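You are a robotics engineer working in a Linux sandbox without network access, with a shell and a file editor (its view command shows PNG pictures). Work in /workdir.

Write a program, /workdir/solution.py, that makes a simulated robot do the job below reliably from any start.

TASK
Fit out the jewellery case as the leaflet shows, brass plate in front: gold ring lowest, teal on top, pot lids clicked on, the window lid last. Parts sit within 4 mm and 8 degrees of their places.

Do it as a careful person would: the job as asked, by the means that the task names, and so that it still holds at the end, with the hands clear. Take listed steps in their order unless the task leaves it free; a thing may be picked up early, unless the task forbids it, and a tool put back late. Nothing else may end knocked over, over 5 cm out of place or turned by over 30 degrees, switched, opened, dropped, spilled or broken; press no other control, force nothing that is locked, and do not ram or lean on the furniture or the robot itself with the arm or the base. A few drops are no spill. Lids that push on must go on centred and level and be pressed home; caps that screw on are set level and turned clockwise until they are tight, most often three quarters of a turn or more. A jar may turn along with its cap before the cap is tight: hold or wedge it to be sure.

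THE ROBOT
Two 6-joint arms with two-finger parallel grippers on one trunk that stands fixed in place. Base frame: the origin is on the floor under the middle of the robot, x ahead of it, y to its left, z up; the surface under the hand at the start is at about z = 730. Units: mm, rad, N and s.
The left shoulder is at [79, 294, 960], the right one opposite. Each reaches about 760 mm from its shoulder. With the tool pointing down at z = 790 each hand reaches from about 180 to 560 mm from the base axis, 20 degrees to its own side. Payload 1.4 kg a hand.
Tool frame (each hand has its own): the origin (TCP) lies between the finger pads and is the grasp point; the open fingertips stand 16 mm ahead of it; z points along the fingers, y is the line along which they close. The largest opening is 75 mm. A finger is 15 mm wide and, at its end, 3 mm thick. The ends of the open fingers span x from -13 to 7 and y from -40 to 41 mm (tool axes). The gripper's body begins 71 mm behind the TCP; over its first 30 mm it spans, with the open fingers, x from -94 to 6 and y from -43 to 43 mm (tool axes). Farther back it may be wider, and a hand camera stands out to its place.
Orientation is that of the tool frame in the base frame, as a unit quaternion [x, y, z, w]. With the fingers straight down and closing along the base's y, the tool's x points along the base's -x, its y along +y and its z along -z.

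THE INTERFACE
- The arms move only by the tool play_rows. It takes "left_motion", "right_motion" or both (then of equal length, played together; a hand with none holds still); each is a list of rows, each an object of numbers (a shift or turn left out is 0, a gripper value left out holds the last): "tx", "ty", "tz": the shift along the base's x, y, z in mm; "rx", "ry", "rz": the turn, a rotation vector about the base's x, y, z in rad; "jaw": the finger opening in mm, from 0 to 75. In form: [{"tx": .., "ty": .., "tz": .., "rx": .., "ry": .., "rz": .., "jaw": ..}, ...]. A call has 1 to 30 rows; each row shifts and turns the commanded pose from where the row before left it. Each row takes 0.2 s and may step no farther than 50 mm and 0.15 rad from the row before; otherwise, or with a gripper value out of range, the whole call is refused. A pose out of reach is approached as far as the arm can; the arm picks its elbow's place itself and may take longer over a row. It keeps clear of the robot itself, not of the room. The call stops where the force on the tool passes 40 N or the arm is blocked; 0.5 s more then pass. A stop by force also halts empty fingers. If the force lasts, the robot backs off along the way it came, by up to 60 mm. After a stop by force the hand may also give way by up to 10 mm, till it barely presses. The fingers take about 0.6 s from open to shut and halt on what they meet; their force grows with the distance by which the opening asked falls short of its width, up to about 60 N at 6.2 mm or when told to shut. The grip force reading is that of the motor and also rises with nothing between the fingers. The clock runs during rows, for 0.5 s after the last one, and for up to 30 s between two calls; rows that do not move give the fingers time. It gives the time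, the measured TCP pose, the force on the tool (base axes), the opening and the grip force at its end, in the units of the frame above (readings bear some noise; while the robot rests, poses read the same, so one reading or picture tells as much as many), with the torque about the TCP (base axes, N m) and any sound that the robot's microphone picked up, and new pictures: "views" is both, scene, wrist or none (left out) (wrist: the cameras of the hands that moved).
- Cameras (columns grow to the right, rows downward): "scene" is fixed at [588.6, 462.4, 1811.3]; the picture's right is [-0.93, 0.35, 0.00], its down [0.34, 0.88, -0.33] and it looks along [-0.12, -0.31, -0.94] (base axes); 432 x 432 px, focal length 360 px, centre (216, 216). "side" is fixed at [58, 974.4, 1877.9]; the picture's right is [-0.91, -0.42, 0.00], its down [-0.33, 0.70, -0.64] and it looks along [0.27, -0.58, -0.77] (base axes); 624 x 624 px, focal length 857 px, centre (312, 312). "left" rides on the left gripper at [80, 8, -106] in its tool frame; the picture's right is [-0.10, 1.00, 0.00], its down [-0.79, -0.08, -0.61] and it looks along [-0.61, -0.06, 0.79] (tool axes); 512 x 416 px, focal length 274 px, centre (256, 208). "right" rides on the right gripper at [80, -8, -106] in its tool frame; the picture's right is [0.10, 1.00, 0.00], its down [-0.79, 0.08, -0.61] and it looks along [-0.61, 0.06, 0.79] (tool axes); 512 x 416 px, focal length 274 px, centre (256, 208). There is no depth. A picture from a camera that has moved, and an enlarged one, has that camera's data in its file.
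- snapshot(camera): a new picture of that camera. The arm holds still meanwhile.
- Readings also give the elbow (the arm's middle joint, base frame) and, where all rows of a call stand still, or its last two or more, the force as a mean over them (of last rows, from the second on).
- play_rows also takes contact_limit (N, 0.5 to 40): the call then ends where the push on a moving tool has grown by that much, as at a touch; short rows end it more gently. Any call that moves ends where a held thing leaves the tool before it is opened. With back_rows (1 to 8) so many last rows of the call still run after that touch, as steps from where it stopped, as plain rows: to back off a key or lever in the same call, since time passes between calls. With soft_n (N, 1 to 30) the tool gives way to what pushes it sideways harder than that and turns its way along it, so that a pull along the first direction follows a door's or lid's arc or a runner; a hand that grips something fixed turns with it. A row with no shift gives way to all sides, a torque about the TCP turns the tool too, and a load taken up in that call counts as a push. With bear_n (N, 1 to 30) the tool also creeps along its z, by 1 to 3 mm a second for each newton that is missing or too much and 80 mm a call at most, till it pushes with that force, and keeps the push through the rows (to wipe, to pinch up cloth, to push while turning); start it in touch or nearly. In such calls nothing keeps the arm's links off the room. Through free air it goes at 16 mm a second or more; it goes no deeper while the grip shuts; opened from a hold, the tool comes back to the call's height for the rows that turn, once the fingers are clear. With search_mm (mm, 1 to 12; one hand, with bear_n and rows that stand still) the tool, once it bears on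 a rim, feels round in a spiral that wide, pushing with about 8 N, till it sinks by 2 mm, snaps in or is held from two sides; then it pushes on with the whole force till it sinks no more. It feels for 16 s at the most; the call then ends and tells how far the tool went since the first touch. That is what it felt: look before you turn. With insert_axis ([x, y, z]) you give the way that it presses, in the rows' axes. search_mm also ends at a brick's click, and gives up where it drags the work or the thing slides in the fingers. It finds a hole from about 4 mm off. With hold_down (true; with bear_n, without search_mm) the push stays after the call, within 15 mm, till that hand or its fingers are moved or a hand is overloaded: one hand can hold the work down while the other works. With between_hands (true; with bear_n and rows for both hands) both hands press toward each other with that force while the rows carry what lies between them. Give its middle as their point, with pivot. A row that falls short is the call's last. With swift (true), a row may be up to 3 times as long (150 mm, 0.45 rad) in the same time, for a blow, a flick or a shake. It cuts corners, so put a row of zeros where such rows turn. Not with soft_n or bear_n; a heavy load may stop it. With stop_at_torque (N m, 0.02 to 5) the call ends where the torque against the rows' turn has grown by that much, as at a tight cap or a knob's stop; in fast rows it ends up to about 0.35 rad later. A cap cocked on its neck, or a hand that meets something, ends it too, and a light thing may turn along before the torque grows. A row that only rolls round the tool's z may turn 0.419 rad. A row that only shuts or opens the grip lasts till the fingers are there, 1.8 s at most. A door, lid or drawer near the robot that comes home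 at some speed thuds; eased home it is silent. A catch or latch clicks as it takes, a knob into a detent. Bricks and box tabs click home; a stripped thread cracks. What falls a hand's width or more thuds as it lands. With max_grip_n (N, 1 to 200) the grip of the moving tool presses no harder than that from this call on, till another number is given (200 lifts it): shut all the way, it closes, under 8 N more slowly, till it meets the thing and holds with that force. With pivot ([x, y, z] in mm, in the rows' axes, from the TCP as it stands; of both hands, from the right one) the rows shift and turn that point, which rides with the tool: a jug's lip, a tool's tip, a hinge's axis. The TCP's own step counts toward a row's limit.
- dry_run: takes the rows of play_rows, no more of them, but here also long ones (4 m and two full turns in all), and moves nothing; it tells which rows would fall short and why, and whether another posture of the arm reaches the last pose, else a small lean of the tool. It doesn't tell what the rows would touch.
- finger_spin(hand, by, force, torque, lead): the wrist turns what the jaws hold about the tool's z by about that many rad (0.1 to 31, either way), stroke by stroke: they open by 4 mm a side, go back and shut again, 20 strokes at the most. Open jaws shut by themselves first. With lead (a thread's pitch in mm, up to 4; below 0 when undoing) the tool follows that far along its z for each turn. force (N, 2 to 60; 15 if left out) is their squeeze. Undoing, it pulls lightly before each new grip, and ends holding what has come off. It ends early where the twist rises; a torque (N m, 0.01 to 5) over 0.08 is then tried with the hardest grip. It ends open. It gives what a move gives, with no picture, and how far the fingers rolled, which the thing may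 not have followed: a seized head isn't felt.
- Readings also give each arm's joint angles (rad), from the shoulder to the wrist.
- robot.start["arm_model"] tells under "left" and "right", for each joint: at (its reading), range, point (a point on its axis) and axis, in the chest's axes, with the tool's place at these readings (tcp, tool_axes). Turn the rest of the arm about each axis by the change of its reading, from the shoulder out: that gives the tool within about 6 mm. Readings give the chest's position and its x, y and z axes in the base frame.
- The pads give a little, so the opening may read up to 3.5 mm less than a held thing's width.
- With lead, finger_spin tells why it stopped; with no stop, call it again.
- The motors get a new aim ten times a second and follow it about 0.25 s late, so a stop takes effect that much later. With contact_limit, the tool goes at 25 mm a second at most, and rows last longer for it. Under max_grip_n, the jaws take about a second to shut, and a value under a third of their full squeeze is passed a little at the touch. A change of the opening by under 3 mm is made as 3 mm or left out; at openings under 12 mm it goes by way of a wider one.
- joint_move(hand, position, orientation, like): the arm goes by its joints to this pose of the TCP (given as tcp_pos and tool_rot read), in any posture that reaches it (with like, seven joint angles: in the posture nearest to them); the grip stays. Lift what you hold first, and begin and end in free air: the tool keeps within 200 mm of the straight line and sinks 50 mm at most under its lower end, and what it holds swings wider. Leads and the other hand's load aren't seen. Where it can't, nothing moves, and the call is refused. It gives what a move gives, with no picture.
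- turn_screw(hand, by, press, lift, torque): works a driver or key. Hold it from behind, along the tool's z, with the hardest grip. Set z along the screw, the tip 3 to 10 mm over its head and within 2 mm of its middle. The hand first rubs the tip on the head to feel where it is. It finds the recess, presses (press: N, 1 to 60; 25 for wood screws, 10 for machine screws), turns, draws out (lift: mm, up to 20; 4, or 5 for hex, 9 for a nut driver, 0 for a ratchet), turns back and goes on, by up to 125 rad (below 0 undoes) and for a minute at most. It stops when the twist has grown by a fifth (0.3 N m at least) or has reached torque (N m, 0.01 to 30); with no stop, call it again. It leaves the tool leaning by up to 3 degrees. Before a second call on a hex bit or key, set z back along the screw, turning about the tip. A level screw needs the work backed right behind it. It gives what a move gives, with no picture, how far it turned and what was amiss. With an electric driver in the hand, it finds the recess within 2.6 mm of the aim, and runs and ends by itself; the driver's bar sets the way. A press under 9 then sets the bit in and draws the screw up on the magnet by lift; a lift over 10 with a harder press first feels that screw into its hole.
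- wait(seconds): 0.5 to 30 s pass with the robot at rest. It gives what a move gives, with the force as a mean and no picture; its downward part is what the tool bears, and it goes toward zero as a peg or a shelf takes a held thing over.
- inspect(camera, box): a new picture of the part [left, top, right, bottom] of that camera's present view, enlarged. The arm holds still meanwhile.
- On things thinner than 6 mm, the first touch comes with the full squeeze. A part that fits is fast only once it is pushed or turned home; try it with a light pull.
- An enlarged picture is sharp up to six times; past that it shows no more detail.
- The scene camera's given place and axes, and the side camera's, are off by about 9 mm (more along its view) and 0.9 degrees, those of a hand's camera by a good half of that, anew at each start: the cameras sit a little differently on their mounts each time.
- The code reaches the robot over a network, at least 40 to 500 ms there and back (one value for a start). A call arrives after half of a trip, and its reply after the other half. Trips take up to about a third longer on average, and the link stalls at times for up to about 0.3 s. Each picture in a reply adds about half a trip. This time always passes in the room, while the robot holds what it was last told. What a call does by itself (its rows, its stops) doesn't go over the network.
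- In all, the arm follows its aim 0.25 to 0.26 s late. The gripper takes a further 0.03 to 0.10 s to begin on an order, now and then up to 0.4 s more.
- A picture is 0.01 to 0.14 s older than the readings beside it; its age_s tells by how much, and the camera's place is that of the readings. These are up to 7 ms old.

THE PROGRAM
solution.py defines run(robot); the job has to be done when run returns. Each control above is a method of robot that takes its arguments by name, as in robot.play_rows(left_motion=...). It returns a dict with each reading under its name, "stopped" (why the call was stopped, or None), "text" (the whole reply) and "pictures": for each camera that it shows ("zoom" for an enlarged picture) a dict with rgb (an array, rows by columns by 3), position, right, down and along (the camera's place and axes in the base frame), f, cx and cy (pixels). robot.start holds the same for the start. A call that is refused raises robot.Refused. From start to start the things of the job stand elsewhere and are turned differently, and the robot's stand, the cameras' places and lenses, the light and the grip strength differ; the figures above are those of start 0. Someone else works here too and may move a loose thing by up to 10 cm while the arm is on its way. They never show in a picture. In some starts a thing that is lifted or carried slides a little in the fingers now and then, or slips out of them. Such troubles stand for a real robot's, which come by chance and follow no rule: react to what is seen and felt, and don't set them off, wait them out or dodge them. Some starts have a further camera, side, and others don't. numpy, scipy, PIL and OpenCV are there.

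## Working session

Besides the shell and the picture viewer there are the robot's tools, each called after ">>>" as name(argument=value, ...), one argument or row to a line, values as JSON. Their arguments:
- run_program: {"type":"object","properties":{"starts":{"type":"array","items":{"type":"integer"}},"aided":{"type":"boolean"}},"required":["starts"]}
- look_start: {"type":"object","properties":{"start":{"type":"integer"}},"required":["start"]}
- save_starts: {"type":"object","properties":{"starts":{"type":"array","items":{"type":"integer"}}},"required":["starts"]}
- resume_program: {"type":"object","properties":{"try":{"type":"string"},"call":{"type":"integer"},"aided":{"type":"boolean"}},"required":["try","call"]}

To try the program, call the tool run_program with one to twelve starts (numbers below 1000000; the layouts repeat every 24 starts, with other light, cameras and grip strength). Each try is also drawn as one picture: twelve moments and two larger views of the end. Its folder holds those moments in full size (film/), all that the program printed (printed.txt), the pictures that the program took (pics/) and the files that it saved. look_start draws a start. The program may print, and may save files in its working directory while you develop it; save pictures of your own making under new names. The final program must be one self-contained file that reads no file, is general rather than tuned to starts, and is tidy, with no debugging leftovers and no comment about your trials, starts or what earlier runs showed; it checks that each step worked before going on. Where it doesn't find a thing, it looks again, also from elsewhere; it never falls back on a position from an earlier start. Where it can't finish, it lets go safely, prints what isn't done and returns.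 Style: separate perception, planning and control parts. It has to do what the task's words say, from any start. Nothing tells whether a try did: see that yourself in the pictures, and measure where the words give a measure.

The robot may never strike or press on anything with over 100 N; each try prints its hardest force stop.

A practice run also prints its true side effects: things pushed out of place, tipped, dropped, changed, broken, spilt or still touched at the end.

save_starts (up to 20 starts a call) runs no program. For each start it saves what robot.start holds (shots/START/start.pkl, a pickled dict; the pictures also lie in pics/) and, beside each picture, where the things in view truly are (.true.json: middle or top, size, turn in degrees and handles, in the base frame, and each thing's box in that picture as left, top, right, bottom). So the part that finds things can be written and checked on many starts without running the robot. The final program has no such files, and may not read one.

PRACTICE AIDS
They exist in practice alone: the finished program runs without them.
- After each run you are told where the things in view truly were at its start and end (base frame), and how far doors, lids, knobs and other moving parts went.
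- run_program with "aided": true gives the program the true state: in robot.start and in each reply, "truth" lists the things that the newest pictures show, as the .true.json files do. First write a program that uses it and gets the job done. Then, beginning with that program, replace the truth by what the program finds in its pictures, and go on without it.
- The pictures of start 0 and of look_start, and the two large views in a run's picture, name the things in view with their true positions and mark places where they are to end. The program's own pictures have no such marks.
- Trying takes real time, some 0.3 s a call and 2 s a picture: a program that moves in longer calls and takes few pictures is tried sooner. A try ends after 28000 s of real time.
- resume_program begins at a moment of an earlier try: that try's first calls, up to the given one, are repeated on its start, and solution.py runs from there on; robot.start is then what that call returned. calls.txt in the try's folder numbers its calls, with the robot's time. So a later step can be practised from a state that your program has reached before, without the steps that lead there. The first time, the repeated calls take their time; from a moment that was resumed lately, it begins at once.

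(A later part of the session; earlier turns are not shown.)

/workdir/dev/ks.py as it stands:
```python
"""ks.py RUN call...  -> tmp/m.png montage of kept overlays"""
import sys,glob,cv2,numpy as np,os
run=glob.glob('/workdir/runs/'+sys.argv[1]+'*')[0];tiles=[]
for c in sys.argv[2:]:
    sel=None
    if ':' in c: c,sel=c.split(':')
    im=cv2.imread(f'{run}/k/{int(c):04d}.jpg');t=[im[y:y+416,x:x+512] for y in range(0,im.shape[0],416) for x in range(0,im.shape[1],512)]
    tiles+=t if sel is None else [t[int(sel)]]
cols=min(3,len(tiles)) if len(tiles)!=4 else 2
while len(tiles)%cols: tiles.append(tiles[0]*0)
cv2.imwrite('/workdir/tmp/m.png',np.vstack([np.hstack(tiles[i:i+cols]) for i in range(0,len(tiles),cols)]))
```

```bash
cd /workdir; ls -la exp; for f in exp/*; do echo "== $f"; head -c 900 $f; done | head -150; sed -n 150,200p runs/018_start9/out.txt | cut -c1-130
```

```text
total 64
drwxr-xr-x  2 agent agent 4096 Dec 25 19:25 .
drwxr-xr-x 11 agent agent 4096 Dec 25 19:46 ..
-rw-r--r--  1 agent agent 1064 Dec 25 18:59 e1.py
-rw-r--r--  1 agent agent  879 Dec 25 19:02 e2.py
-rw-r--r--  1 agent agent 2242 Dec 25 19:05 e3.py
-rw-r--r--  1 agent agent 2982 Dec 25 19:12 e4.py
-rw-r--r--  1 agent agent 1155 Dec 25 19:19 e5.py
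-rw-r--r--  1 agent agent  864 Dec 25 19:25 e6.py
-rw-r--r--  1 agent agent 7126 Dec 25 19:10 fit0.py
-rw-r--r--  1 agent agent 1545 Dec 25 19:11 fit1.py
-rw-r--r--  1 agent agent 1966 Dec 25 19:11 fit2.py
-rw-r--r--  1 agent agent  771 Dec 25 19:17 g1.py
-rw-r--r--  1 agent agent 1064 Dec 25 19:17 g2.py
-rw-r--r--  1 agent agent 3788 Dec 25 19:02 kin.py
-rw-r--r--  1 agent agent 1144 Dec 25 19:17 rect.py
== exp/e1.py
def run(robot):
    log=[]; t0=time.time()
    a=Arm(robot,'left',log)
    np.set_printoptions(precision=1,suppress=True,linewidth=200)
    def show(tag):
        M=pose(a.r,'left'); qc,_=a.kin.ik(a.cmd,joints(a.r,'left')); qm,_=a.kin.ik(M,qc)
        print(tag,'t',a.r['time'],'err',M[:3,3]-a.cmd[:3,3],np.degrees(rvec(M[:3,:3]@a.cmd[:3,:3].T)),'dq mrad',(qm-qc)*1e3,'qr-qm',(joints(a.r,'left')-qm)*1e3,'F',a.r['left_force'],a.r['left_ft_torque'],a.r['stopped'])
    a.shift([0,0,0]);show('zero');print(a.r['text'])
    a.go(T_(toolR(),[420,250,880]));show('go');print(a.r['text'])
    a.shift([0,0,0]);show('zero')
    a.shift([0,0,0],hold=10);show('zero')
    for ax in range(3):
        for sg in (1,-1):
            for k in range(8):
                d=np.zeros(3);d[ax]=2*sg
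                a.shift(d);show(f'ax{ax} {sg}')
    for d in ([40,0,0],[-40,0,0],[0,40,0],[0,-40,0],[0,0,40],[0,0,-40])== exp/e2.py
def run(robot):
    log=[]; t0=time.time()
    a=Arm(robot,'left',log)
    np.set_printoptions(precision=1,suppress=True,linewidth=200)
    a.go(T_(toolR(-0.2,0.25),[500,200,870]),hold=3)
    qc,_=a.kin.ik(a.cmd,joints(a.r,'left'))
    q00=estq(a.kin,a.r,'left')
    def show(tag):
        q=estq(a.kin,a.r,'left')
        print(tag,'t',a.r['time'],'q',(q-q00)*1e3,'lag',(qc-q)*1e3,'F',a.r['left_force'],a.r['stopped'])
    show('go')
    f=np.array([9,30,22,24,10,12])*1e-3
    for sg in (1,-1,1):
        s=np.array([1,1,-1,1,1,1])*sg
        qc=estq(a.kin,a.r,'left')+s*f*0.5
        jplay(a,[qc]*2);show('pre')
        for k in range(14):
            qc=qc+s*np.array([1,2,2,2,2,2])*1e-3*(1 if k<12 else 5)
            jplay(a,[qc]*2);show(f'sg{sg} {k}')
        jplay(a,[qc]*10);show('hold')
    print(time.time()-t0)
    pickle.dump((robot.start,log),open('log.pkl','wb'))
== exp/e3.py
def run(robot):
    log=[]; t0=time.time()
    tr={t['name']:t for t in robot.start['truth']} if isinstance(robot.start['truth'],list) else robot.start['truth']
    pickle.dump(robot.start['truth'],open('truth.pkl','wb'))
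    c=np.array(tr['walnut jewellery case']['centre'])
    rng=np.random.default_rng(1)
    L=Arm(robot,'left',log);R=Arm(robot,'right',log)
    def ok(a,T):
        q,e=a.kin.ik(T,joints(a.r,a.side))
        return e<0.01 and (q>a.kin.rng[:,0]+0.08).all() and (q<a.kin.rng[:,1]-0.08).all() and q[2]<2.7
    R.go(T_(toolR(-0.3,0),[300,-350,980]))
    for a,n in ((L,26),(R,16)):
        k=0;tries=0
        base=np.array([60,300 if a is L else -300])
        while k<n and tries<5000:
            tries+=1
            p=c+[rng.uniform(-130,30),rng.uniform(-130,130) if a is L else rng.uniform(-260,0),0]; p[2]=rng.uniform(850,960)
            h=np.arctan2(p[1]-base[1],p[0]-base[== exp/e4.py
def run(robot):
    log=[]; t0=time.time()
    tr={t['name']:t for t in robot.start['truth']}
    c=np.array(tr['walnut jewellery case']['centre'])
    L=Arm(robot,'left',log);R=Arm(robot,'right',log)
    p=robot.start['pictures']
    def proj(c,P):
        d=np.array(P)-c['position']; z=d@c['along']
        return np.array([c['cx']+c['f']*(d@c['right'])/z, c['cy']+c['f']*(d@c['down'])/z])
    def zoom(cam,pic,P,h,tag,a):
        u=proj(pic,P);h=h*pic['f']/np.linalg.norm(P-pic['position']);H,W=pic['rgb'].shape[:2]
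        b=[int(max(0,u[0]-h)),int(max(0,u[1]-h*H/W)),int(min(W,u[0]+h)),int(min(H,u[1]+h*H/W))]
        try:
            r=robot.inspect(camera=cam,box=b); log.append(dict(tag=tag,side=a.side,r=dict(r),state=dict(a.r,pictures=None)))
            cv2.imwrite(f'{tag}.png',r['pictures']['zoom']['rgb'][:,:,::-1])
        except robot.Refused as e: print(tag,e)
    R.go(T_(toolR(-0.== exp/e5.py
def run(robot):
    log=[]; t0=time.time(); out=open('out.txt','w')
    a=Arm(robot,'left',log)
    np.set_printoptions(precision=1,suppress=True,linewidth=200,floatmode='fixed',sign=' ')
    a.go(T_(toolR(-0.2,0.25),[500,200,870]),hold=3)
    q0,_=a.kin.ik(a.cmd,joints(a.r,'left'))
    def Q(): return estq(a.kin,a.r,'left')
    def P(*x): print(*x,file=out)
    f=np.array([8,30,20,20,15,14])*1e-3
    S=np.array([1,1,-1,1,1,1])
    for sg in(1,-1):
      for k in range(6):
        s=S*sg;qt=q0+k*1e-3
        jplay(a,[qt-s*(f+.015)]*3+[qt+s*f*.0,qt+s*f]+[qt+s*f]*3)
        e=Q()-qt;jplay(a,[qt]);P('A',sg,k,e*1e3,'neutral',(Q()-qt)*1e3)
    for amp in(1.0,1.25,1.5,1.75,2.0):
      for sg in(1,1,-1,-1):
        q=Q();s=S*sg
        jplay(a,[q+s*f*amp,q,q]);P('B',amp,sg,(Q()-q)*1e3*s)
    rng=np.random.default_rng(0)
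    for n,hi,lo in((12,1.8,.7),(8,1.6,.8)):
      for k in range(6):
      == exp/e6.py
def run(robot):
    log=[]; t0=time.time(); out=open('out.txt','w')
    a=Arm(robot,'left',log)
    np.set_printoptions(precision=1,suppress=True,linewidth=200,floatmode='fixed',sign=' ')
    a.go(T_(toolR(-0.2,0.25),[500,200,870]),hold=3)
    def Q(): return estq(a.kin,a.r,'left')
    def P(*x): print(*x,file=out)
    E=np.eye(6)*1e-3
    for mode in('plain','j2','z'):
      for j,sg in((4,1),(3,1),(4,-1),(3,-1)):
        q0=Q();qc=q0+sg*8*E[j]
        for k in range(18):
            qc=qc+sg*1.5*E[j]
            if mode=='plain': qs=[qc,qc]
            elif mode=='j2': qs=[qc+14*E[1],qc]
            else: qs=[qc+14*E[1]+12*E[5]+10*E[2],qc]
            jplay(a,qs,tag=mode);P(mode,j,sg,'cmd',(qc-q0)[j]*1e3,'q',(Q()-q0)*1e3,'F',np.array(a.r['left_force']))
    out.close()
    print(time.time()-t0)
    pickle.dump((robot.start,log),open('log.pkl','wb'))
== exp/fit0.py
import numpy as np, cv2, pickle, sys
from scipy.ndimage import gaussian_filter1d
from scipy.optimize import least_squares
sys.path.insert(0,'/workdir/exp')
from kin import *
OPP=np.array([[.33,.34,.33],[.8,-.8,0],[.35,.35,-.7]],np.float32)
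class View:
    def __init__(s,p):
        s.rgb=p['rgb'];s.f=p['f'];s.c=np.array([p['cx'],p['cy']])
        R=Rot.from_matrix(np.array([p['right'],p['down'],p['along']]).T).as_matrix()
        s.T=T_(R,p['position']); s.Tread=s.T.copy()
        s.img=s.rgb.astype(np.float32)@OPP.T
        s.mask=np.ones(s.rgb.shape[:2],np.uint8)
    def proj(s,P,T=None):
        T=s.T if T is None else T
        X=(P-T[:3,3])@T[:3,:3]
        return s.f*X[...,:2]/X[...,2:]+s.c-0.5
def box(lo,hi):
    return np.vstack([np.eye(3),-np.eye(3)]),np.r_[hi,-np.array(lo)]
def blocked(eye,P,solids,m=0.6):
    d=eye-P;L=np.linalg.norm(d,axis=1);d=d/L[:,None];out=np.zeros(len(P)== exp/fit1.py
from fit0 import *
np.set_printoptions(precision=2,suppress=True,linewidth=200)
items=[]
for run in sys.argv[1:]:
    start,C,out=pickle.load(open(run+'/fit.pkl','rb'))
    for e,T,sc,n in out:
        v=View(e['r']['pictures'][e['side']]);v.mask=gmask(e['side']);items.append([run,e,v,T,sc,n])
g=dict(G0);keys=[k for k in g if k!='oy']
for it in range(4):
214|   load 69 372 [ 0.1 -0.0 -0.2  1.2 -0.8 -0.4] gap 3.9
214|   line up [  0.6   0.3  -3.7  -8.1 -21.3   0.2]
219|    trim 4 [  0.9  -0.3  -0.5 -14.6 -29.9   0.5]
220|    sink 29.8 lag -0.9 [ 1.1 -0.2  1.7 -2.9 -9.5  0.5] [ 9.2 -4.1 -2.1]
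221|    sink 26.0 lag -0.3 [ 1.5 -0.7  0.5 -1.4 -3.2  0.5] [ 8.1 -3.6 -1.4]
222|    sink 22.3 lag 2.1 [ 0.9 -0.4 -2.1  0.4  0.3  0.5] [ 6.5 -3.4 -1.1]
223|    sink 18.6 lag 1.0 [ 0.6 -0.3 -0.4  4.2  7.9  0.5] [ 3.6 -1.6 -1.9]
224|    sink 14.9 lag 2.7 [ 0.5 -0.2 -1.8  5.9 11.4  0.9] [ 7.1 -4.7 -1.1]
225|   case 69 1053 [-0.3 -0.1  0.5 -0.7  0.2 -0.3]
226|   case 60 816 [ 11.0  -2.3   8.1   5.3 -11.9 -13.6]
226|   load 75 341 [-0.1  0.0 -0.2 -2.3  2.6  0.8] gap 3.9
226|   line up [-0.5 -0.2 18.7  2.9  9.1  1.3]
232|    trim 4 [  0.1   0.5   0.5  -3.7 -14.5   1.4]
233|   case 72 1071 [-0.3  0.3 -0.3  0.8  2.2 -0.9]
234|   case 57 911 [ 11.8  -2.8   8.8   4.9 -16.6 -13.6]
234|   load 69 365 [ 0.2 -0.0 -0.0  2.1  3.1 -0.8] gap 3.9
234|   line up [ -0.6   0.8  -1.8  -0.8 -15.4  -0.3]
239|    trim 4 [ -0.5   0.1  -0.5  -5.5 -18.1  -1.1]
240|    sink 29.8 lag 1.0 [  0.7  -1.4   1.0 -13.9 -26.1  -1.0] [-7.2  3.0  1.7]
241|    sink 26.0 lag 4.1 [ -0.3  -0.5  -2.4 -10.0 -22.8  -1.0] [-4.1  0.4  2.1]
242|   case 71 1088 [-0.1 -0.1  0.4  4.1 -1.4  2.9]
243|   case 58 899 [ 12.1  -2.9   8.7  -0.3 -16.3 -16.6]
243|   load 70 366 [ 0.0  0.0  0.2 -1.9 -1.8  1.1] gap 3.9
243|   line up [  0.3  -0.7   7.0  -7.8 -22.5   3.0]
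249|    trim 4 [-0.3  0.2 -0.2  6.8  4.3 -0.7]
250|   case 71 1066 [ 0.5 -0.2  0.4  1.2 -1.9 -0.5]
251|   case 57 904 [ 11.9  -2.9   8.5  -1.6 -15.1 -17.2]
251|   load 68 369 [ 0.0  0.0  0.0  0.4 -0.4 -1.4] gap 3.9
251|   line up [ 0.1  0.5 -1.8  8.5  2.8 -2.6]
255|    trim 4 [-0.4 -0.0  0.5  8.1  8.0 -0.5]
256|    sink 28.9 lag 2.5 [-0.2  0.0 -1.7  9.0  9.8 -0.5] [ 7.9 -4.4 -1.1]
257|    sink 25.3 lag -0.4 [-0.0 -0.1  1.1  8.6  9.0 -0.5] [-1.4  0.1  1.4]
258|    sink 21.7 lag 0.6 [-0.1 -0.0  0.0  8.1  7.9 -0.5] [-0.3 -1.0  2.9]
259|    sink 18.1 lag 0.8 [ 0.5 -0.3 -0.4  6.1  4.1 -0.5] [-0.9  1.6  1.7]
260|    sink 14.5 lag 0.1 [ 0.2 -0.2  0.2  5.3  3.2 -0.5] [-1.6  0.9  2.3]
261|    sink 10.8 lag -1.9 [ 0.7 -0.7  2.1  2.1 -1.8 -0.5] [-4.0  0.7  1.5]
262|    sink 7.2 lag 0.7 [ 0.7 -0.6 -0.5  1.9 -2.1 -0.5] [-2.5  1.0  2.1]
263|    sink 3.6 lag -0.4 [ 0.9 -0.7  0.7  0.5 -4.9 -0.5] [-3.7  0.7  1.6]
264|    sink 0.0 lag 2.7 [ 0.1 -0.4 -2.5  1.8 -1.9 -0.5] [-0.2  0.6  2.9]
265|   case 70 1003 [-0.3  0.6 -0.4 -3.8  0.1  0.3]
266|   case 60 909 [ 12.4  -3.6   8.9   2.5 -14.1 -19.7]
266|   load 75 321 [-0.3  0.0 -0.2 -2.3 -1.5  0.2] gap 3.9
266|   seated [ 0.4  0.4  2.0  4.3  0.3 -0.0]
271|   case 69 1676 [-0.8  0.1  0.1 -3.8  4.6 -3.1]
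271|  examine short divider 90 133 [ 0.7  0.1 -0.0  0.1  0.0  0.1]
271| === 2 short divider  sim 458 real 948 cpu 34
271|  plan short divider L w5 o25 s1/0 h0 t0 c0.1
273|    TEXT None [] []
273|   rack 46 527 [ 1.1 -0.5  0.2  0.0  0.2 -0.2]
274|    TEXT None [] []
275|   rack 29 551 [ 1.0 -0.7  0.6  0.1 -0.0 -0.3]
```

```bash
cd /workdir; ls runs/004* runs/009* runs/010*; cut -c1-170 runs/004*/printed.txt | head -52; head -80 runs/010*/out.txt | awk 'NR<=38' | cut -c1-110; grep -n "^27[2-5]" runs/018_start9/calls.txt | cut -c1-300; python dev/ks.py 018 273 275
```

```text
runs/004_start8:
calls.txt
film
film.png
pics
printed.txt
solution.py
z_scene_0.png
z_scene_1.png
z_scene_2.png
z_scene_3.png
z_scene_4.png
z_scene_5.png
z_side_0.png
z_side_1.png
z_side_2.png
z_side_3.png
z_side_4.png
z_side_5.png

runs/009_start7:
calls.txt
film
film.png
fit.pkl
fit.png
fit2.pkl
log.pkl
pics
printed.txt
solution.py
truth.pkl

runs/009_start8:
calls.txt
film
film.png
fit.pkl
fit.png
fit2.pkl
log.pkl
pics
printed.txt
solution.py
truth.pkl

runs/010_start23:
G0.png
G1.png
G2.png
calls.txt
div_0.png
div_1.png
film
film.png
g0_30.png
g0_75.png
g1_30.png
g1_75.png
g2_0.png
knob_0.png
log.pkl
pics
post_0.png
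pot_0.png
pot_1.png
printed.txt
rib2_0.png
rib_0.png
rib_1.png
ring_0.png
solution.py
scene [6, 28, 201, 223] {'position': array([ 175. ,  244. , 1827.7]), 'right': array([-0.5542, -0.8324,  0.    ]), 'down': array([-0.7906,  0.5264, -0.3129]), 'along': ar
scene [103, 160, 219, 276] {'position': array([ 175. ,  244. , 1827.7]), 'right': array([-0.5542, -0.8324,  0.    ]), 'down': array([-0.7906,  0.5264, -0.3129]), 'along':
scene [36, 272, 154, 391] {'position': array([ 175. ,  244. , 1827.7]), 'right': array([-0.5542, -0.8324,  0.    ]), 'down': array([-0.7906,  0.5264, -0.3129]), 'along': 
scene [4, 215, 117, 328] {'position': array([ 175. ,  244. , 1827.7]), 'right': array([-0.5542, -0.8324,  0.    ]), 'down': array([-0.7906,  0.5264, -0.3129]), 'along': a
scene [214, 143, 326, 255] {'position': array([ 175. ,  244. , 1827.7]), 'right': array([-0.5542, -0.8324,  0.    ]), 'down': array([-0.7906,  0.5264, -0.3129]), 'along':
scene [129, 224, 248, 343] {'position': array([ 175. ,  244. , 1827.7]), 'right': array([-0.5542, -0.8324,  0.    ]), 'down': array([-0.7906,  0.5264, -0.3129]), 'along':
side [0, 113, 291, 425] {'position': array([ -21.7, 1105.8, 1554.1]), 'right': array([-0.8837, -0.468 ,  0.    ]), 'down': array([-0.2549,  0.4812, -0.8387]), 'along': ar
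side [179, 262, 370, 453] {'position': array([ -21.7, 1105.8, 1554.1]), 'right': array([-0.8837, -0.468 ,  0.    ]), 'down': array([-0.2549,  0.4812, -0.8387]), 'along': 
side [155, 390, 387, 622] {'position': array([ -21.7, 1105.8, 1554.1]), 'right': array([-0.8837, -0.468 ,  0.    ]), 'down': array([-0.2549,  0.4812, -0.8387]), 'along': 
side [49, 357, 265, 574] {'position': array([ -21.7, 1105.8, 1554.1]), 'right': array([-0.8837, -0.468 ,  0.    ]), 'down': array([-0.2549,  0.4812, -0.8387]), 'along': a
side [321, 217, 490, 387] {'position': array([ -21.7, 1105.8, 1554.1]), 'right': array([-0.8837, -0.468 ,  0.    ]), 'down': array([-0.2549,  0.4812, -0.8387]), 'along': 
side [269, 309, 471, 511] {'position': array([ -21.7, 1105.8, 1554.1]), 'right': array([-0.8837, -0.468 ,  0.    ]), 'down': array([-0.2549,  0.4812, -0.8387]), 'along': 
3.09 times; it has an f, cx and cy of its own
['Refused', 'start']
272:272 465.4 s play_rows
273:273 470.0 s play_rows
274:274 471.5 s play_rows
275:275 471.5 s snapshothead: cannot open 'runs/010*/out.txt' for reading: No such file or directory
```

View /workdir/tmp/m.png

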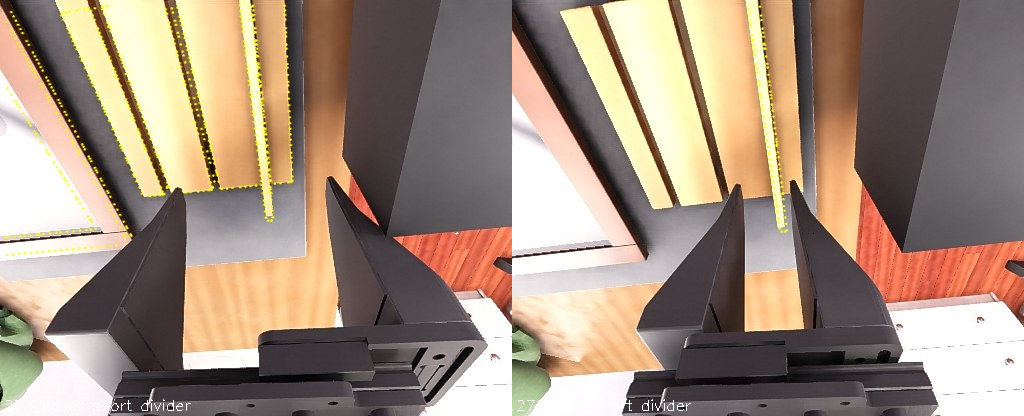

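```bash
cd /workdir; for d in runs/*; do echo "$d: $(grep -c . $d/printed.txt) $(ls $d | tr '\n' ' ' | cut -c1-100)"; done; cat exp/e5.py | tail -8
```

```text
runs/003_start2: 9 calls.txt film film.png pics printed.txt solution.py 
runs/004_start8: 14 calls.txt film film.png pics printed.txt solution.py z_scene_0.png z_scene_1.png z_scene_2.png z_sce
runs/005_start21: 0 L0.png L1.png L2.png L3.png L4.png L5.png L6.png L7.png L8.png calls.txt film film.png pics printed.
runs/006_start5:  pics 
runs/007_start0: 107 calls.txt film film.png log.pkl pics printed.txt solution.py 
runs/008_start0: 50 calls.txt film film.png log.pkl pics printed.txt solution.py 
runs/008_start1: 50 calls.txt film film.png log.pkl pics printed.txt solution.py 
runs/008_start2: 50 calls.txt film film.png log.pkl pics printed.txt solution.py 
runs/009_start7: 1 calls.txt film film.png fit.pkl fit.png fit2.pkl log.pkl pics printed.txt solution.py truth.pkl 
runs/009_start8: 1 calls.txt film film.png fit.pkl fit.png fit2.pkl log.pkl pics printed.txt solution.py truth.pkl 
runs/010_start23: 2 G0.png G1.png G2.png calls.txt div_0.png div_1.png film film.png g0_30.png g0_75.png g1_30.png g1_75
runs/011_start0: 1 calls.txt film film.png log.pkl out.txt pics printed.txt solution.py 
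runs/011_start1: 1 calls.txt film film.png log.pkl out.txt pics printed.txt solution.py 
runs/012_start0: 1 calls.txt film film.png log.pkl out.txt pics printed.txt solution.py 
runs/013_start0: 0 calls.txt film film.png log.pkl out.txt pics printed.txt solution.py 
runs/013_start1: 0 calls.txt film film.png log.pkl out.txt pics printed.txt solution.py 
runs/013_start2: 0 calls.txt film film.png log.pkl out.txt pics printed.txt solution.py 
runs/014_start0: 0 calls.txt film film.png log.pkl out.txt pics printed.txt solution.py 
runs/014_start13: 0 calls.txt film film.png log.pkl out.txt pics printed.txt solution.py 
runs/014_start3: 0 calls.txt film film.png log.pkl out.txt pics printed.txt solution.py 
runs/015_start0: 0 calls.txt film film.png log.pkl out.txt pics printed.txt solution.py 
runs/016_start5:  pics 
runs/017_start0: 8 calls.txt ck0.pkl film film.png k kept.pkl out.txt pics printed.txt solution.py 
runs/017_start13: 8 calls.txt ck0.pkl film film.png k kept.pkl out.txt pics printed.txt solution.py 
runs/017_start9: 8 calls.txt ck0.pkl film film.png k kept.pkl out.txt pics printed.txt solution.py 
runs/018_start9: 8 calls.txt ck0.pkl ck1.pkl ck2.pkl film film.png k kept.pkl out.txt pics printed.txt solution.py 
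    rng=np.random.default_rng(0)
    for n,hi,lo in((12,1.8,.7),(8,1.6,.8)):
      for k in range(6):
        qt=q0+rng.normal(0,.004,6);q=Q()
        jplay(a,[qt+S*f*A*(-1)**i for i,A in enumerate(np.linspace(hi,lo,n))]+[qt]);P('C',n,(q-qt)*1e3,'->',(Q()-qt)*1e3)
    out.close()
    print(time.time()-t0)
    pickle.dump((robot.start,log),open('log.pkl','wb'))grep: runs/006_start5/printed.txt: No such file or directory
grep: runs/016_start5/printed.txt: No such file or directory
```

```bash
cd /workdir; head -48 runs/008_start0/printed.txt | cut -c1-135; cut -c1-120 runs/011_start0/out.txt;  cut -c1-90 runs/012_start0/out.txt | awk 'NR<=36'
```

```text
go t 2.8 q [0. 0. 0. 0. 0. 0.] lag [ -4.1  27.5 -22.2 -29.    2.6 -12.6] F [-8.3, 1.3, -1.5] None
pre t 4.1 q [ 1.6 -0.  -1.2  1.6 -0.1  1.9] lag [ 2.9 15.  -9.8 10.4  5.1  4.1] F [-7.6, 1.4, -0.6] None
sg1 0 t 5.5 q [ 2.3 -0.1 -1.5  1.6 -0.2  2.2] lag [  3.2  17.1 -11.5  12.4   7.2   5.8] F [-2.8, 0.8, 0.1] None
sg1 1 t 6.8 q [ 3.8  0.9 -1.8  1.2  0.7  1.7] lag [  2.7  18.1 -13.2  14.8   8.3   8.3] F [-3.1, 0.4, -0.1] None
sg1 2 t 8.2 q [ 5.8  0.9 -2.4  2.4  1.6  3.1] lag [  1.7  20.1 -14.6  15.6   9.4   8.9] F [-2.1, 0.2, -0.6] None
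sg1 3 t 9.5 q [ 6.1  1.1 -1.9  2.9  1.8  2.5] lag [  2.4  21.9 -17.1  17.1  11.2  11.5] F [-7.4, 2.6, -1.5] None
sg1 4 t 10.9 q [ 6.2  1.7 -2.9  3.3  1.6  2.5] lag [  3.3  23.3 -18.1  18.7  13.4  13.5] F [-7.4, 2.4, -1.1] None
sg1 5 t 12.2 q [ 6.3  2.2 -4.   3.2  1.7  2.6] lag [  4.2  24.8 -19.   20.8  15.3  15.4] F [-6.3, 1.8, -1.1] None
sg1 6 t 13.6 q [ 6.3  2.3 -4.1  3.1  4.   9.9] lag [  5.2  26.7 -20.9  22.9  15.   10.1] F [-7.0, 1.6, -2.6] None
sg1 7 t 14.9 q [  6.9   7.5 -12.9  12.5   6.1  10.1] lag [  5.6  23.5 -14.1  15.5  14.9  11.9] F [-9.9, 3.4, -1.6] None
sg1 8 t 16.3 q [  7.3   7.6 -13.6  13.5   6.8  10.2] lag [  6.2  25.4 -15.4  16.5  16.2  13.8] F [-8.9, 2.4, -2.5] None
sg1 9 t 17.7 q [  7.8   8.4 -14.6  13.7   7.   11.6] lag [  6.7  26.6 -16.4  18.3  18.   14.4] F [-8.1, 2.8, -1.9] None
sg1 10 t 19.0 q [  7.7  12.9 -18.   18.3   8.4  15.6] lag [  7.8  24.1 -15.   15.7  18.6  12.4] F [-10.1, 2.9, -1.5] None
sg1 11 t 20.3 q [  7.9  14.  -20.   19.    8.3  15.7] lag [  8.6  25.  -15.   17.   20.7  14.3] F [-9.7, 3.1, -2.4] None
sg1 12 t 21.7 q [ 15.9  19.  -21.2  20.6  21.4  27.9] lag [  5.6  30.  -23.8  25.4  17.6  12.1] F [-7.8, 3.1, -1.5] None
sg1 13 t 23.0 q [ 20.1  35.2 -40.5  38.   34.6  41.7] lag [  6.4  23.8 -14.5  18.   14.4   8.3] F [-9.4, 3.4, -0.4] None
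hold t 26.0 q [ 20.4  35.5 -41.5  38.5  34.7  43. ] lag [  6.1  23.5 -13.5  17.5  14.3   7. ] F [-8.6, 3.3, -0.9] None
pre t 27.3 q [ 18.1  34.3 -43.2  38.5  33.3  41.7] lag [ -2.2 -13.8  12.6 -12.   -3.7  -4.7] F [3.0, -0.9, 0.3] None
sg-1 0 t 28.6 q [ 18.1  34.3 -43.2  38.5  33.3  41.7] lag [ -3.2 -15.8  14.6 -14.   -5.7  -6.7] F [3.1, -1.1, 0.8] None
sg-1 1 t 30.0 q [ 17.   34.1 -43.   38.2  33.4  41.2] lag [ -3.2 -17.5  16.5 -15.7  -7.7  -8.2] F [5.4, -1.2, 1.0] None
sg-1 2 t 31.3 q [ 17.5  34.2 -42.9  38.1  33.2  41.4] lag [ -4.6 -19.6  18.3 -17.6  -9.5 -10.4] F [3.1, -1.4, -0.3] None
sg-1 3 t 32.7 q [ 14.9  33.5 -42.1  37.9  31.3  40.2] lag [ -3.1 -20.9  19.5 -19.4  -9.6 -11.2] F [1.9, -0.4, -0.7] None
sg-1 4 t 34.1 q [ 14.9  33.3 -42.2  38.   31.3  40.2] lag [ -4.1 -22.8  21.7 -21.5 -11.6 -13.2] F [2.9, -1.2, -0.7] None
sg-1 5 t 35.4 q [ 14.8  32.9 -40.7  38.   31.3  40.2] lag [ -4.9 -24.3  22.2 -23.5 -13.7 -15.2] F [7.5, -1.4, 1.5] None
sg-1 6 t 36.7 q [ 14.8  32.8 -40.6  38.2  31.3  40.2] lag [ -5.9 -26.3  24.1 -25.6 -15.7 -17.2] F [6.4, -1.3, 2.3] None
sg-1 7 t 38.1 q [ 14.7  32.9 -40.4  38.5  29.9  32.6] lag [ -6.8 -28.4  25.9 -28.  -16.2 -11.6] F [4.5, -1.5, 1.5] None
sg-1 8 t 39.4 q [ 13.1  31.8 -31.   32.6  28.2  31. ] lag [ -6.2 -29.3  18.5 -24.1 -16.5 -12. ] F [8.2, -2.7, 1.5] None
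sg-1 9 t 40.9 q [ 13.1  31.4 -30.2  31.5  28.2  31. ] lag [ -7.2 -30.8  19.6 -25.  -18.5 -14. ] F [8.1, -2.0, 0.6] None
sg-1 10 t 42.3 q [ 13.   31.3 -30.   31.7  28.2  30.9] lag [ -8.1 -32.8  21.5 -27.2 -20.6 -15.9] F [7.7, -1.4, 0.4] None
sg-1 11 t 43.6 q [  9.9  30.  -23.7  27.4  19.   28.4] lag [ -6.1 -33.4  17.2 -24.9 -13.3 -15.4] F [9.4, -3.5, -0.1] None
sg-1 12 t 45.0 q [ 3.5 24.4 -6.  12.6  9.5 15.5] lag [ -4.6 -37.9   9.5 -20.1 -13.9 -12.5] F [8.5, -2.9, 0.9] None
sg-1 13 t 46.5 q [ 0.5 11.9  3.1  1.   2.1  2.6] lag [ -6.6 -35.4  10.4 -18.5 -16.5  -9.6] F [8.8, -2.2, -0.2] None
hold t 49.5 q [-1.1 11.3  3.6  1.2 -0.1  1.6] lag [ -5.  -34.8   9.8 -18.7 -14.3  -8.6] F [8.9, -1.5, 0.1] None
pre t 51.0 q [ 2.3 14.7  3.1  2.2  2.7  3.5] lag [  1.1  11.6 -10.5  11.    2.2   4.1] F [-3.7, 1.1, 0.3] None
sg1 0 t 52.3 q [ 2.1 14.9  2.8  1.8  2.1  3.5] lag [  2.3  13.4 -12.2  13.4   4.8   6.2] F [-4.5, 1.2, -0.6] None
sg1 1 t 53.6 q [ 3.4 15.1  2.7  2.2  3.6  5.2] lag [  2.   15.2 -14.   15.    5.3   6.4] F [-7.1, 1.8, -0.7] None
sg1 2 t 55.0 q [ 2.9 15.3  2.   2.2  3.1  5. ] lag [  3.5  17.  -15.4  17.    7.8   8.6] F [-6.8, 0.7, -1.3] None
sg1 3 t 56.3 q [ 2.9 15.4  1.9  2.1  3.1  5. ] lag [  4.5  18.9 -17.2  19.1   9.8  10.7] F [-5.4, 1.1, -1.7] None
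sg1 4 t 57.7 q [ 5.6 15.9 -2.1  5.7  5.8  7.1] lag [  2.8  20.4 -15.3  17.5   9.1  10.6] F [-8.7, 2.3, -1.9] None
sg1 5 t 59.0 q [ 6.  16.  -2.7  5.9  6.1  7.2] lag [  3.4  22.3 -16.7  19.3  10.8  12.5] F [-9.0, 2.2, -1.7] None
sg1 6 t 60.3 q [ 6.2 16.3 -3.1  5.7  5.3  8.5] lag [  4.2  24.1 -18.3  21.5  13.6  13.2] F [-6.6, 2.2, -0.6] None
sg1 7 t 61.8 q [ 6.3 16.2 -3.4  5.6  5.2  8.5] lag [  5.1  26.1 -20.   23.5  15.7  15.1] F [-6.8, 2.5, -0.1] None
sg1 8 t 63.2 q [  6.4  20.7 -12.2  14.4   8.6  18.5] lag [  6.   23.6 -13.2  16.8  14.4   7.1] F [-7.2, 2.4, 0.1] None
sg1 9 t 64.5 q [  6.3  21.  -12.1  13.9   8.6  18.5] lag [  7.1  25.3 -15.3  19.2  16.3   9.1] F [-7.5, 2.0, -0.9] None
sg1 10 t 65.9 q [  6.5  21.  -12.2  13.8   8.5  18.6] lag [  8.   27.3 -17.1  21.4  18.4  11. ] F [-6.8, 2.2, -0.8] None
sg1 11 t 67.2 q [  6.4  22.1 -13.2  17.1   9.2  20.5] lag [  9.   28.2 -18.2  20.   19.7  11.1] F [-8.8, 2.5, -1.4] None
sg1 12 t 68.5 q [ 14.5  34.5 -18.8  26.5  21.   25.6] lag [  5.9  25.8 -22.6  20.6  17.9  16. ] F [-9.2, 3.4, -1.3] None
sg1 13 t 69.9 q [ 18.7  40.3 -25.   32.9  32.3  38.3] lag [  6.7  30.  -26.4  24.3  16.6  13.4] F [-9.1, 3.4, -1.7] None
A 1 0 [ 3.6  1.7  3.1 -0.9  2.9  3.4] neutral [ 1.5  1.4  0.5  0.6  1.2  2.2]
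A 1 1 [-0.0 -0.1 -0.4 -4.5 -3.2  2.2] neutral [-0.4 -0.6 -2.0 -1.5 -3.4  2.1]
A 1 2 [ 4.2 -0.4  9.5 -3.0  4.7  3.4] neutral [ 1.4 -2.1  9.2 -2.3  2.5  2.1]
A 1 3 [ 2.9  0.1  3.0 -2.5 -0.9  3.5] neutral [-1.3 -0.4  2.1 -2.6 -4.0  2.7]
A 1 4 [ 5.8  4.1 -0.8  0.6  4.3  6.6] neutral [ 1.6  3.1 -1.7  0.7  1.5  4.8]
A 1 5 [ 3.1  7.8 -9.2  5.3  0.0  3.0] neutral [ 0.3  6.3 -9.5  4.6 -1.8  2.8]
A -1 0 [-1.1  8.1 -1.3  7.8  3.6 -1.6] neutral [ 0.8 10.1  1.5  6.0  4.1 -1.5]
A -1 1 [-1.7  7.3  2.7  4.4  2.9 -6.4] neutral [ 1.1  7.4  4.4  4.1  3.0 -4.8]
A -1 2 [-5.9  5.4 13.8  1.6 -4.0 -7.5] neutral [-1.9  6.7 14.8  1.3 -0.8 -5.6]
A -1 3 [-5.8  5.0 14.8 -2.0 -0.0 -8.2] neutral [-2.8  6.0 17.1 -2.5  0.7 -6.7]
A -1 4 [-2.9  8.2  5.1  3.8  1.4 -7.3] neutral [ 0.6  8.8  7.5  1.6  3.1 -5.8]
A -1 5 [-6.1  4.5 14.4 -3.9 -2.9 -8.4] neutral [-3.0  5.3 15.1 -3.9 -2.4 -6.6]
B 1.0 1 [ 0.5  1.3  0.7  0.2  0.1  0.2]
B 1.0 1 [ 0.6  0.9  0.8  0.1  1.1  2.0]
B 1.0 -1 [ 0.8  0.7  0.5  0.2  1.0  0.1]
B 1.0 -1 [-0.4  0.2 -0.0 -0.3 -0.2 -0.1]
B 1.25 1 [-1.3  0.0 -0.6 -0.5  0.2  0.8]
B 1.25 1 [-0.3 -0.1  0.1  0.2  0.1 -0.2]
B 1.25 -1 [ 0.6  0.5  9.0 -0.5  0.6  0.1]
B 1.25 -1 [-1.0 -0.4  4.2  0.5 -0.6 -0.4]
B 1.5 1 [ 1.9  1.1  3.7  2.7  0.5  0.7]
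B 1.5 1 [ 0.5 -0.0 -0.0  0.1 -0.1  1.4]
B 1.5 -1 [-0.3 -0.2  5.5 -0.1  0.4  0.7]
B 1.5 -1 [ 0.2  0.1  5.2  0.2  0.2  0.1]
B 1.75 1 [ 0.1  4.8  6.2  4.4 -0.3  2.2]
B 1.75 1 [ 0.7  0.8 -0.7 -0.3  0.9  1.4]
B 1.75 -1 [ 1.2  0.4  6.8 -0.1  0.2  1.7]
B 1.75 -1 [  0.1   0.3  14.4   3.4   0.6   2.0]
B 2.0 1 [ 0.0  7.0  4.5  2.6  2.9  2.1]
B 2.0 1 [-0.4  4.4  3.1  3.7  0.4  1.8]
B 2.0 -1 [  2.4   4.6  19.4   5.6   1.4   6.8]
B 2.0 -1 [  0.2   1.5  10.8   2.5   1.8   2.0]
C 12 [ 0.1 23.5 75.7  2.6  5.2 -3.4] -> [ 1.0 18.2 14.1  4.3  5.4 -1.5]
C 12 [-3.7 13.9 19.5  9.7  5.8 -0.2] -> [-1.0 13.9  8.7  6.9  4.9  0.3]
C 12 [ 13.5  18.5  10.8   4.7   4.6   1.7] -> [  2.8  16.7   8.1   3.3   3.5   1.4]
C 12 [-8.1 11.7  3.6 -5.1  4.0 -1.3] -> [-2.0 11.7  2.8 -4.5  3.5 -1.3]
C 12 [-4.0 15.5  5.2  4.6  2.7 -0.7] -> [-0.6 15.4  2.5  4.8  3.5  0.3]
C 12 [ 7.1 16.6  0.2 -1.1  0.8 -0.3] -> [ 2.5 16.2  1.4 -0.0  1.3  1.5]
C 8 [ 1.1 15.9 -2.3 -3.8  7.2 -3.1] -> [ 1.7 13.5  7.4 -4.8  6.8 -2.8]
C 8 [-6.3  9.8  9.5  2.5 -4.0 -4.6] -> [-1.9 10.0  5.1  2.7 -2.2 -1.6]
C 8 [-3.8  7.9  4.7  6.3  3.6  3.6] -> [ 1.2  8.6  0.3  5.7  3.4  3.1]
C 8 [13.6 12.3  0.0 -2.0  8.1  8.3] -> [ 4.1 11.2  0.9 -1.7  6.2  3.8]
C 8 [ 0.7 17.4 -4.4  3.1  0.1  2.2] -> [ 2.3 17.3 -0.1  3.4  1.5  2.1]
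C 8 [-5.8  7.3  4.3 10.3  2.6 -1.7] -> [-2.0  8.0  3.6  8.7  2.5 -1.0]
plain 4 1 cmd 9.500000000000064 q [-0.2 -0.4 -1.7  1.5  0.1 -0.1] F [ 0.3 -0.7  1.0]
plain 4 1 cmd 11.00000000000012 q [-0.2 -0.4 -1.7  1.5  0.1 -0.1] F [ 1.9 -0.6  0.7]
plain 4 1 cmd 12.500000000000178 q [-0.3 -0.4 -1.6  1.5  0.1 -0.2] F [ 1.6 -0.9 -0.6]
plain 4 1 cmd 14.000000000000234 q [-0.3 -0.4 -1.6  1.5  0.1 -0.2] F [ 1.2  0.5  0.8]
plain 4 1 cmd 15.500000000000291 q [ 1.0 -0.5 -1.3  1.2  4.1  0.2] F [ 0.6 -0.9  0.0]
plain 4 1 cmd 17.000000000000348 q [ 1.0 -0.5 -1.3  1.2  4.1  0.2] F [ 0.5 -0.2  0.3]
plain 4 1 cmd 18.500000000000405 q [ 1.0 -0.5 -1.3  1.2  4.1  0.2] F [ 0.1 -1.0 -0.2]
plain 4 1 cmd 20.000000000000462 q [ 0.9 -0.5 -1.3  1.3  4.2  0.2] F [ 0.2 -0.1  0.4]
plain 4 1 cmd 21.50000000000052 q [ 0.9 -0.5 -1.3  1.3  4.2  0.2] F [-0.6  0.1 -0.5]
plain 4 1 cmd 23.000000000000576 q [ 1.2 -0.3 -1.2  1.1  6.7 -0.7] F [-1.5 -0.3 -0.9]
plain 4 1 cmd 24.500000000000632 q [ 0.1  0.1 -0.7  0.6  7.5 -0.4] F [ 0.6  0.0 -0.2]
plain 4 1 cmd 26.00000000000069 q [-0.0  0.1 -0.7  0.7  7.6 -0.4] F [ 0.4  0.0  0.3]
plain 4 1 cmd 27.500000000000746 q [ 1.3  0.2 -0.6  0.5 10.6 -0.8] F [-1.6  0.6 -0.8]
plain 4 1 cmd 29.000000000000803 q [-0.3 -0.3 -1.3  1.1 10.9 -0.7] F [ 0.0 -0.4 -0.5]
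plain 4 1 cmd 30.50000000000086 q [-0.3 -0.3 -1.3  1.1 10.9 -0.7] F [ 0.2  0.6  0.8]
plain 4 1 cmd 32.00000000000092 q [ 0.4 -0.2 -1.3  1.1 13.0 -0.5] F [-1.0  0.7  1.3]
plain 4 1 cmd 33.50000000000097 q [ 1.0 -0.2 -1.4  1.2 17.3 -0.4] F [-0.2 -0.1  0.4]
plain 4 1 cmd 35.00000000000103 q [ 1.1  0.0 -1.2  1.0 18.0  0.5] F [-1.3  1.0 -1.2]
plain 3 1 cmd 9.499999999999954 q [ 0.2 -0.0  0.0 -0.1 -2.8 -0.6] F [-3.4  1.5 -0.9]
plain 3 1 cmd 10.999999999999899 q [ 0.5  0.0 -0.6  1.0 -3.0 -0.4] F [-0.5  0.0 -0.9]
plain 3 1 cmd 12.499999999999844 q [ 0.5  0.0 -0.6  1.0 -3.0 -0.4] F [ 0.3 -0.2 -0.1]
plain 3 1 cmd 13.99999999999979 q [ 0.5 -0.1 -0.7  1.1 -3.0 -0.4] F [ 1.1  0.1  0.4]
plain 3 1 cmd 15.499999999999737 q [ 0.1 -0.1 -0.4  1.2 -4.0 -0.6] F [-4.0  0.5 -1.7]
plain 3 1 cmd 16.99999999999968 q [ 0.2 -0.1 -0.5  1.2 -4.0 -0.6] F [-4.1  1.4 -1.7]
plain 3 1 cmd 18.499999999999627 q [ 1.5  0.1 -1.1  1.4 -3.0  0.1] F [-3.0  0.0 -1.6]
plain 3 1 cmd 19.999999999999574 q [ 1.1 -0.0 -1.3  1.5 -2.8 -0.2] F [-1.4  0.9 -0.2]
plain 3 1 cmd 21.49999999999952 q [ 1.9 -0.2 -1.0  1.8 -3.2  0.3] F [-0.5  0.4 -0.6]
plain 3 1 cmd 22.999999999999467 q [ 1.8 -0.3 -1.1  2.0 -3.1  0.2] F [ 0.9 -0.4  0.6]
plain 3 1 cmd 24.49999999999941 q [ 0.5  0.0 -1.9  5.2 -3.2 -0.4] F [-1.9  1.9 -1.5]
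plain 3 1 cmd 25.999999999999357 q [ 0.2  0.0 -1.9  5.1 -3.1 -0.6] F [ 1.3  0.2 -0.1]
plain 3 1 cmd 27.499999999999304 q [ 0.2 -0.0 -1.8  5.2 -3.1 -0.5] F [-0.4  0.8 -0.6]
plain 3 1 cmd 28.999999999999247 q [-0.1 -0.2 -1.9  5.5 -2.9 -0.7] F [ 1.7 -0.1 -0.1]
plain 3 1 cmd 30.499999999999194 q [ 0.5  0.2 -1.3  7.8 -2.5 -0.4] F [ 0.3  0.8 -1.5]
plain 3 1 cmd 31.99999999999914 q [ 0.0  0.0 -1.0  8.3 -2.3 -0.7] F [ 0.3 -1.1 -0.9]
plain 3 1 cmd 33.49999999999908 q [-0.1 -0.1 -1.1  8.5 -2.2 -0.8] F [ 1.7 -0.9  0.8]
plain 3 1 cmd 34.999999999999034 q [-0.1 -0.1 -1.1 11.8 -2.5  0.2] F [-0.4 -0.9  0.0]
```

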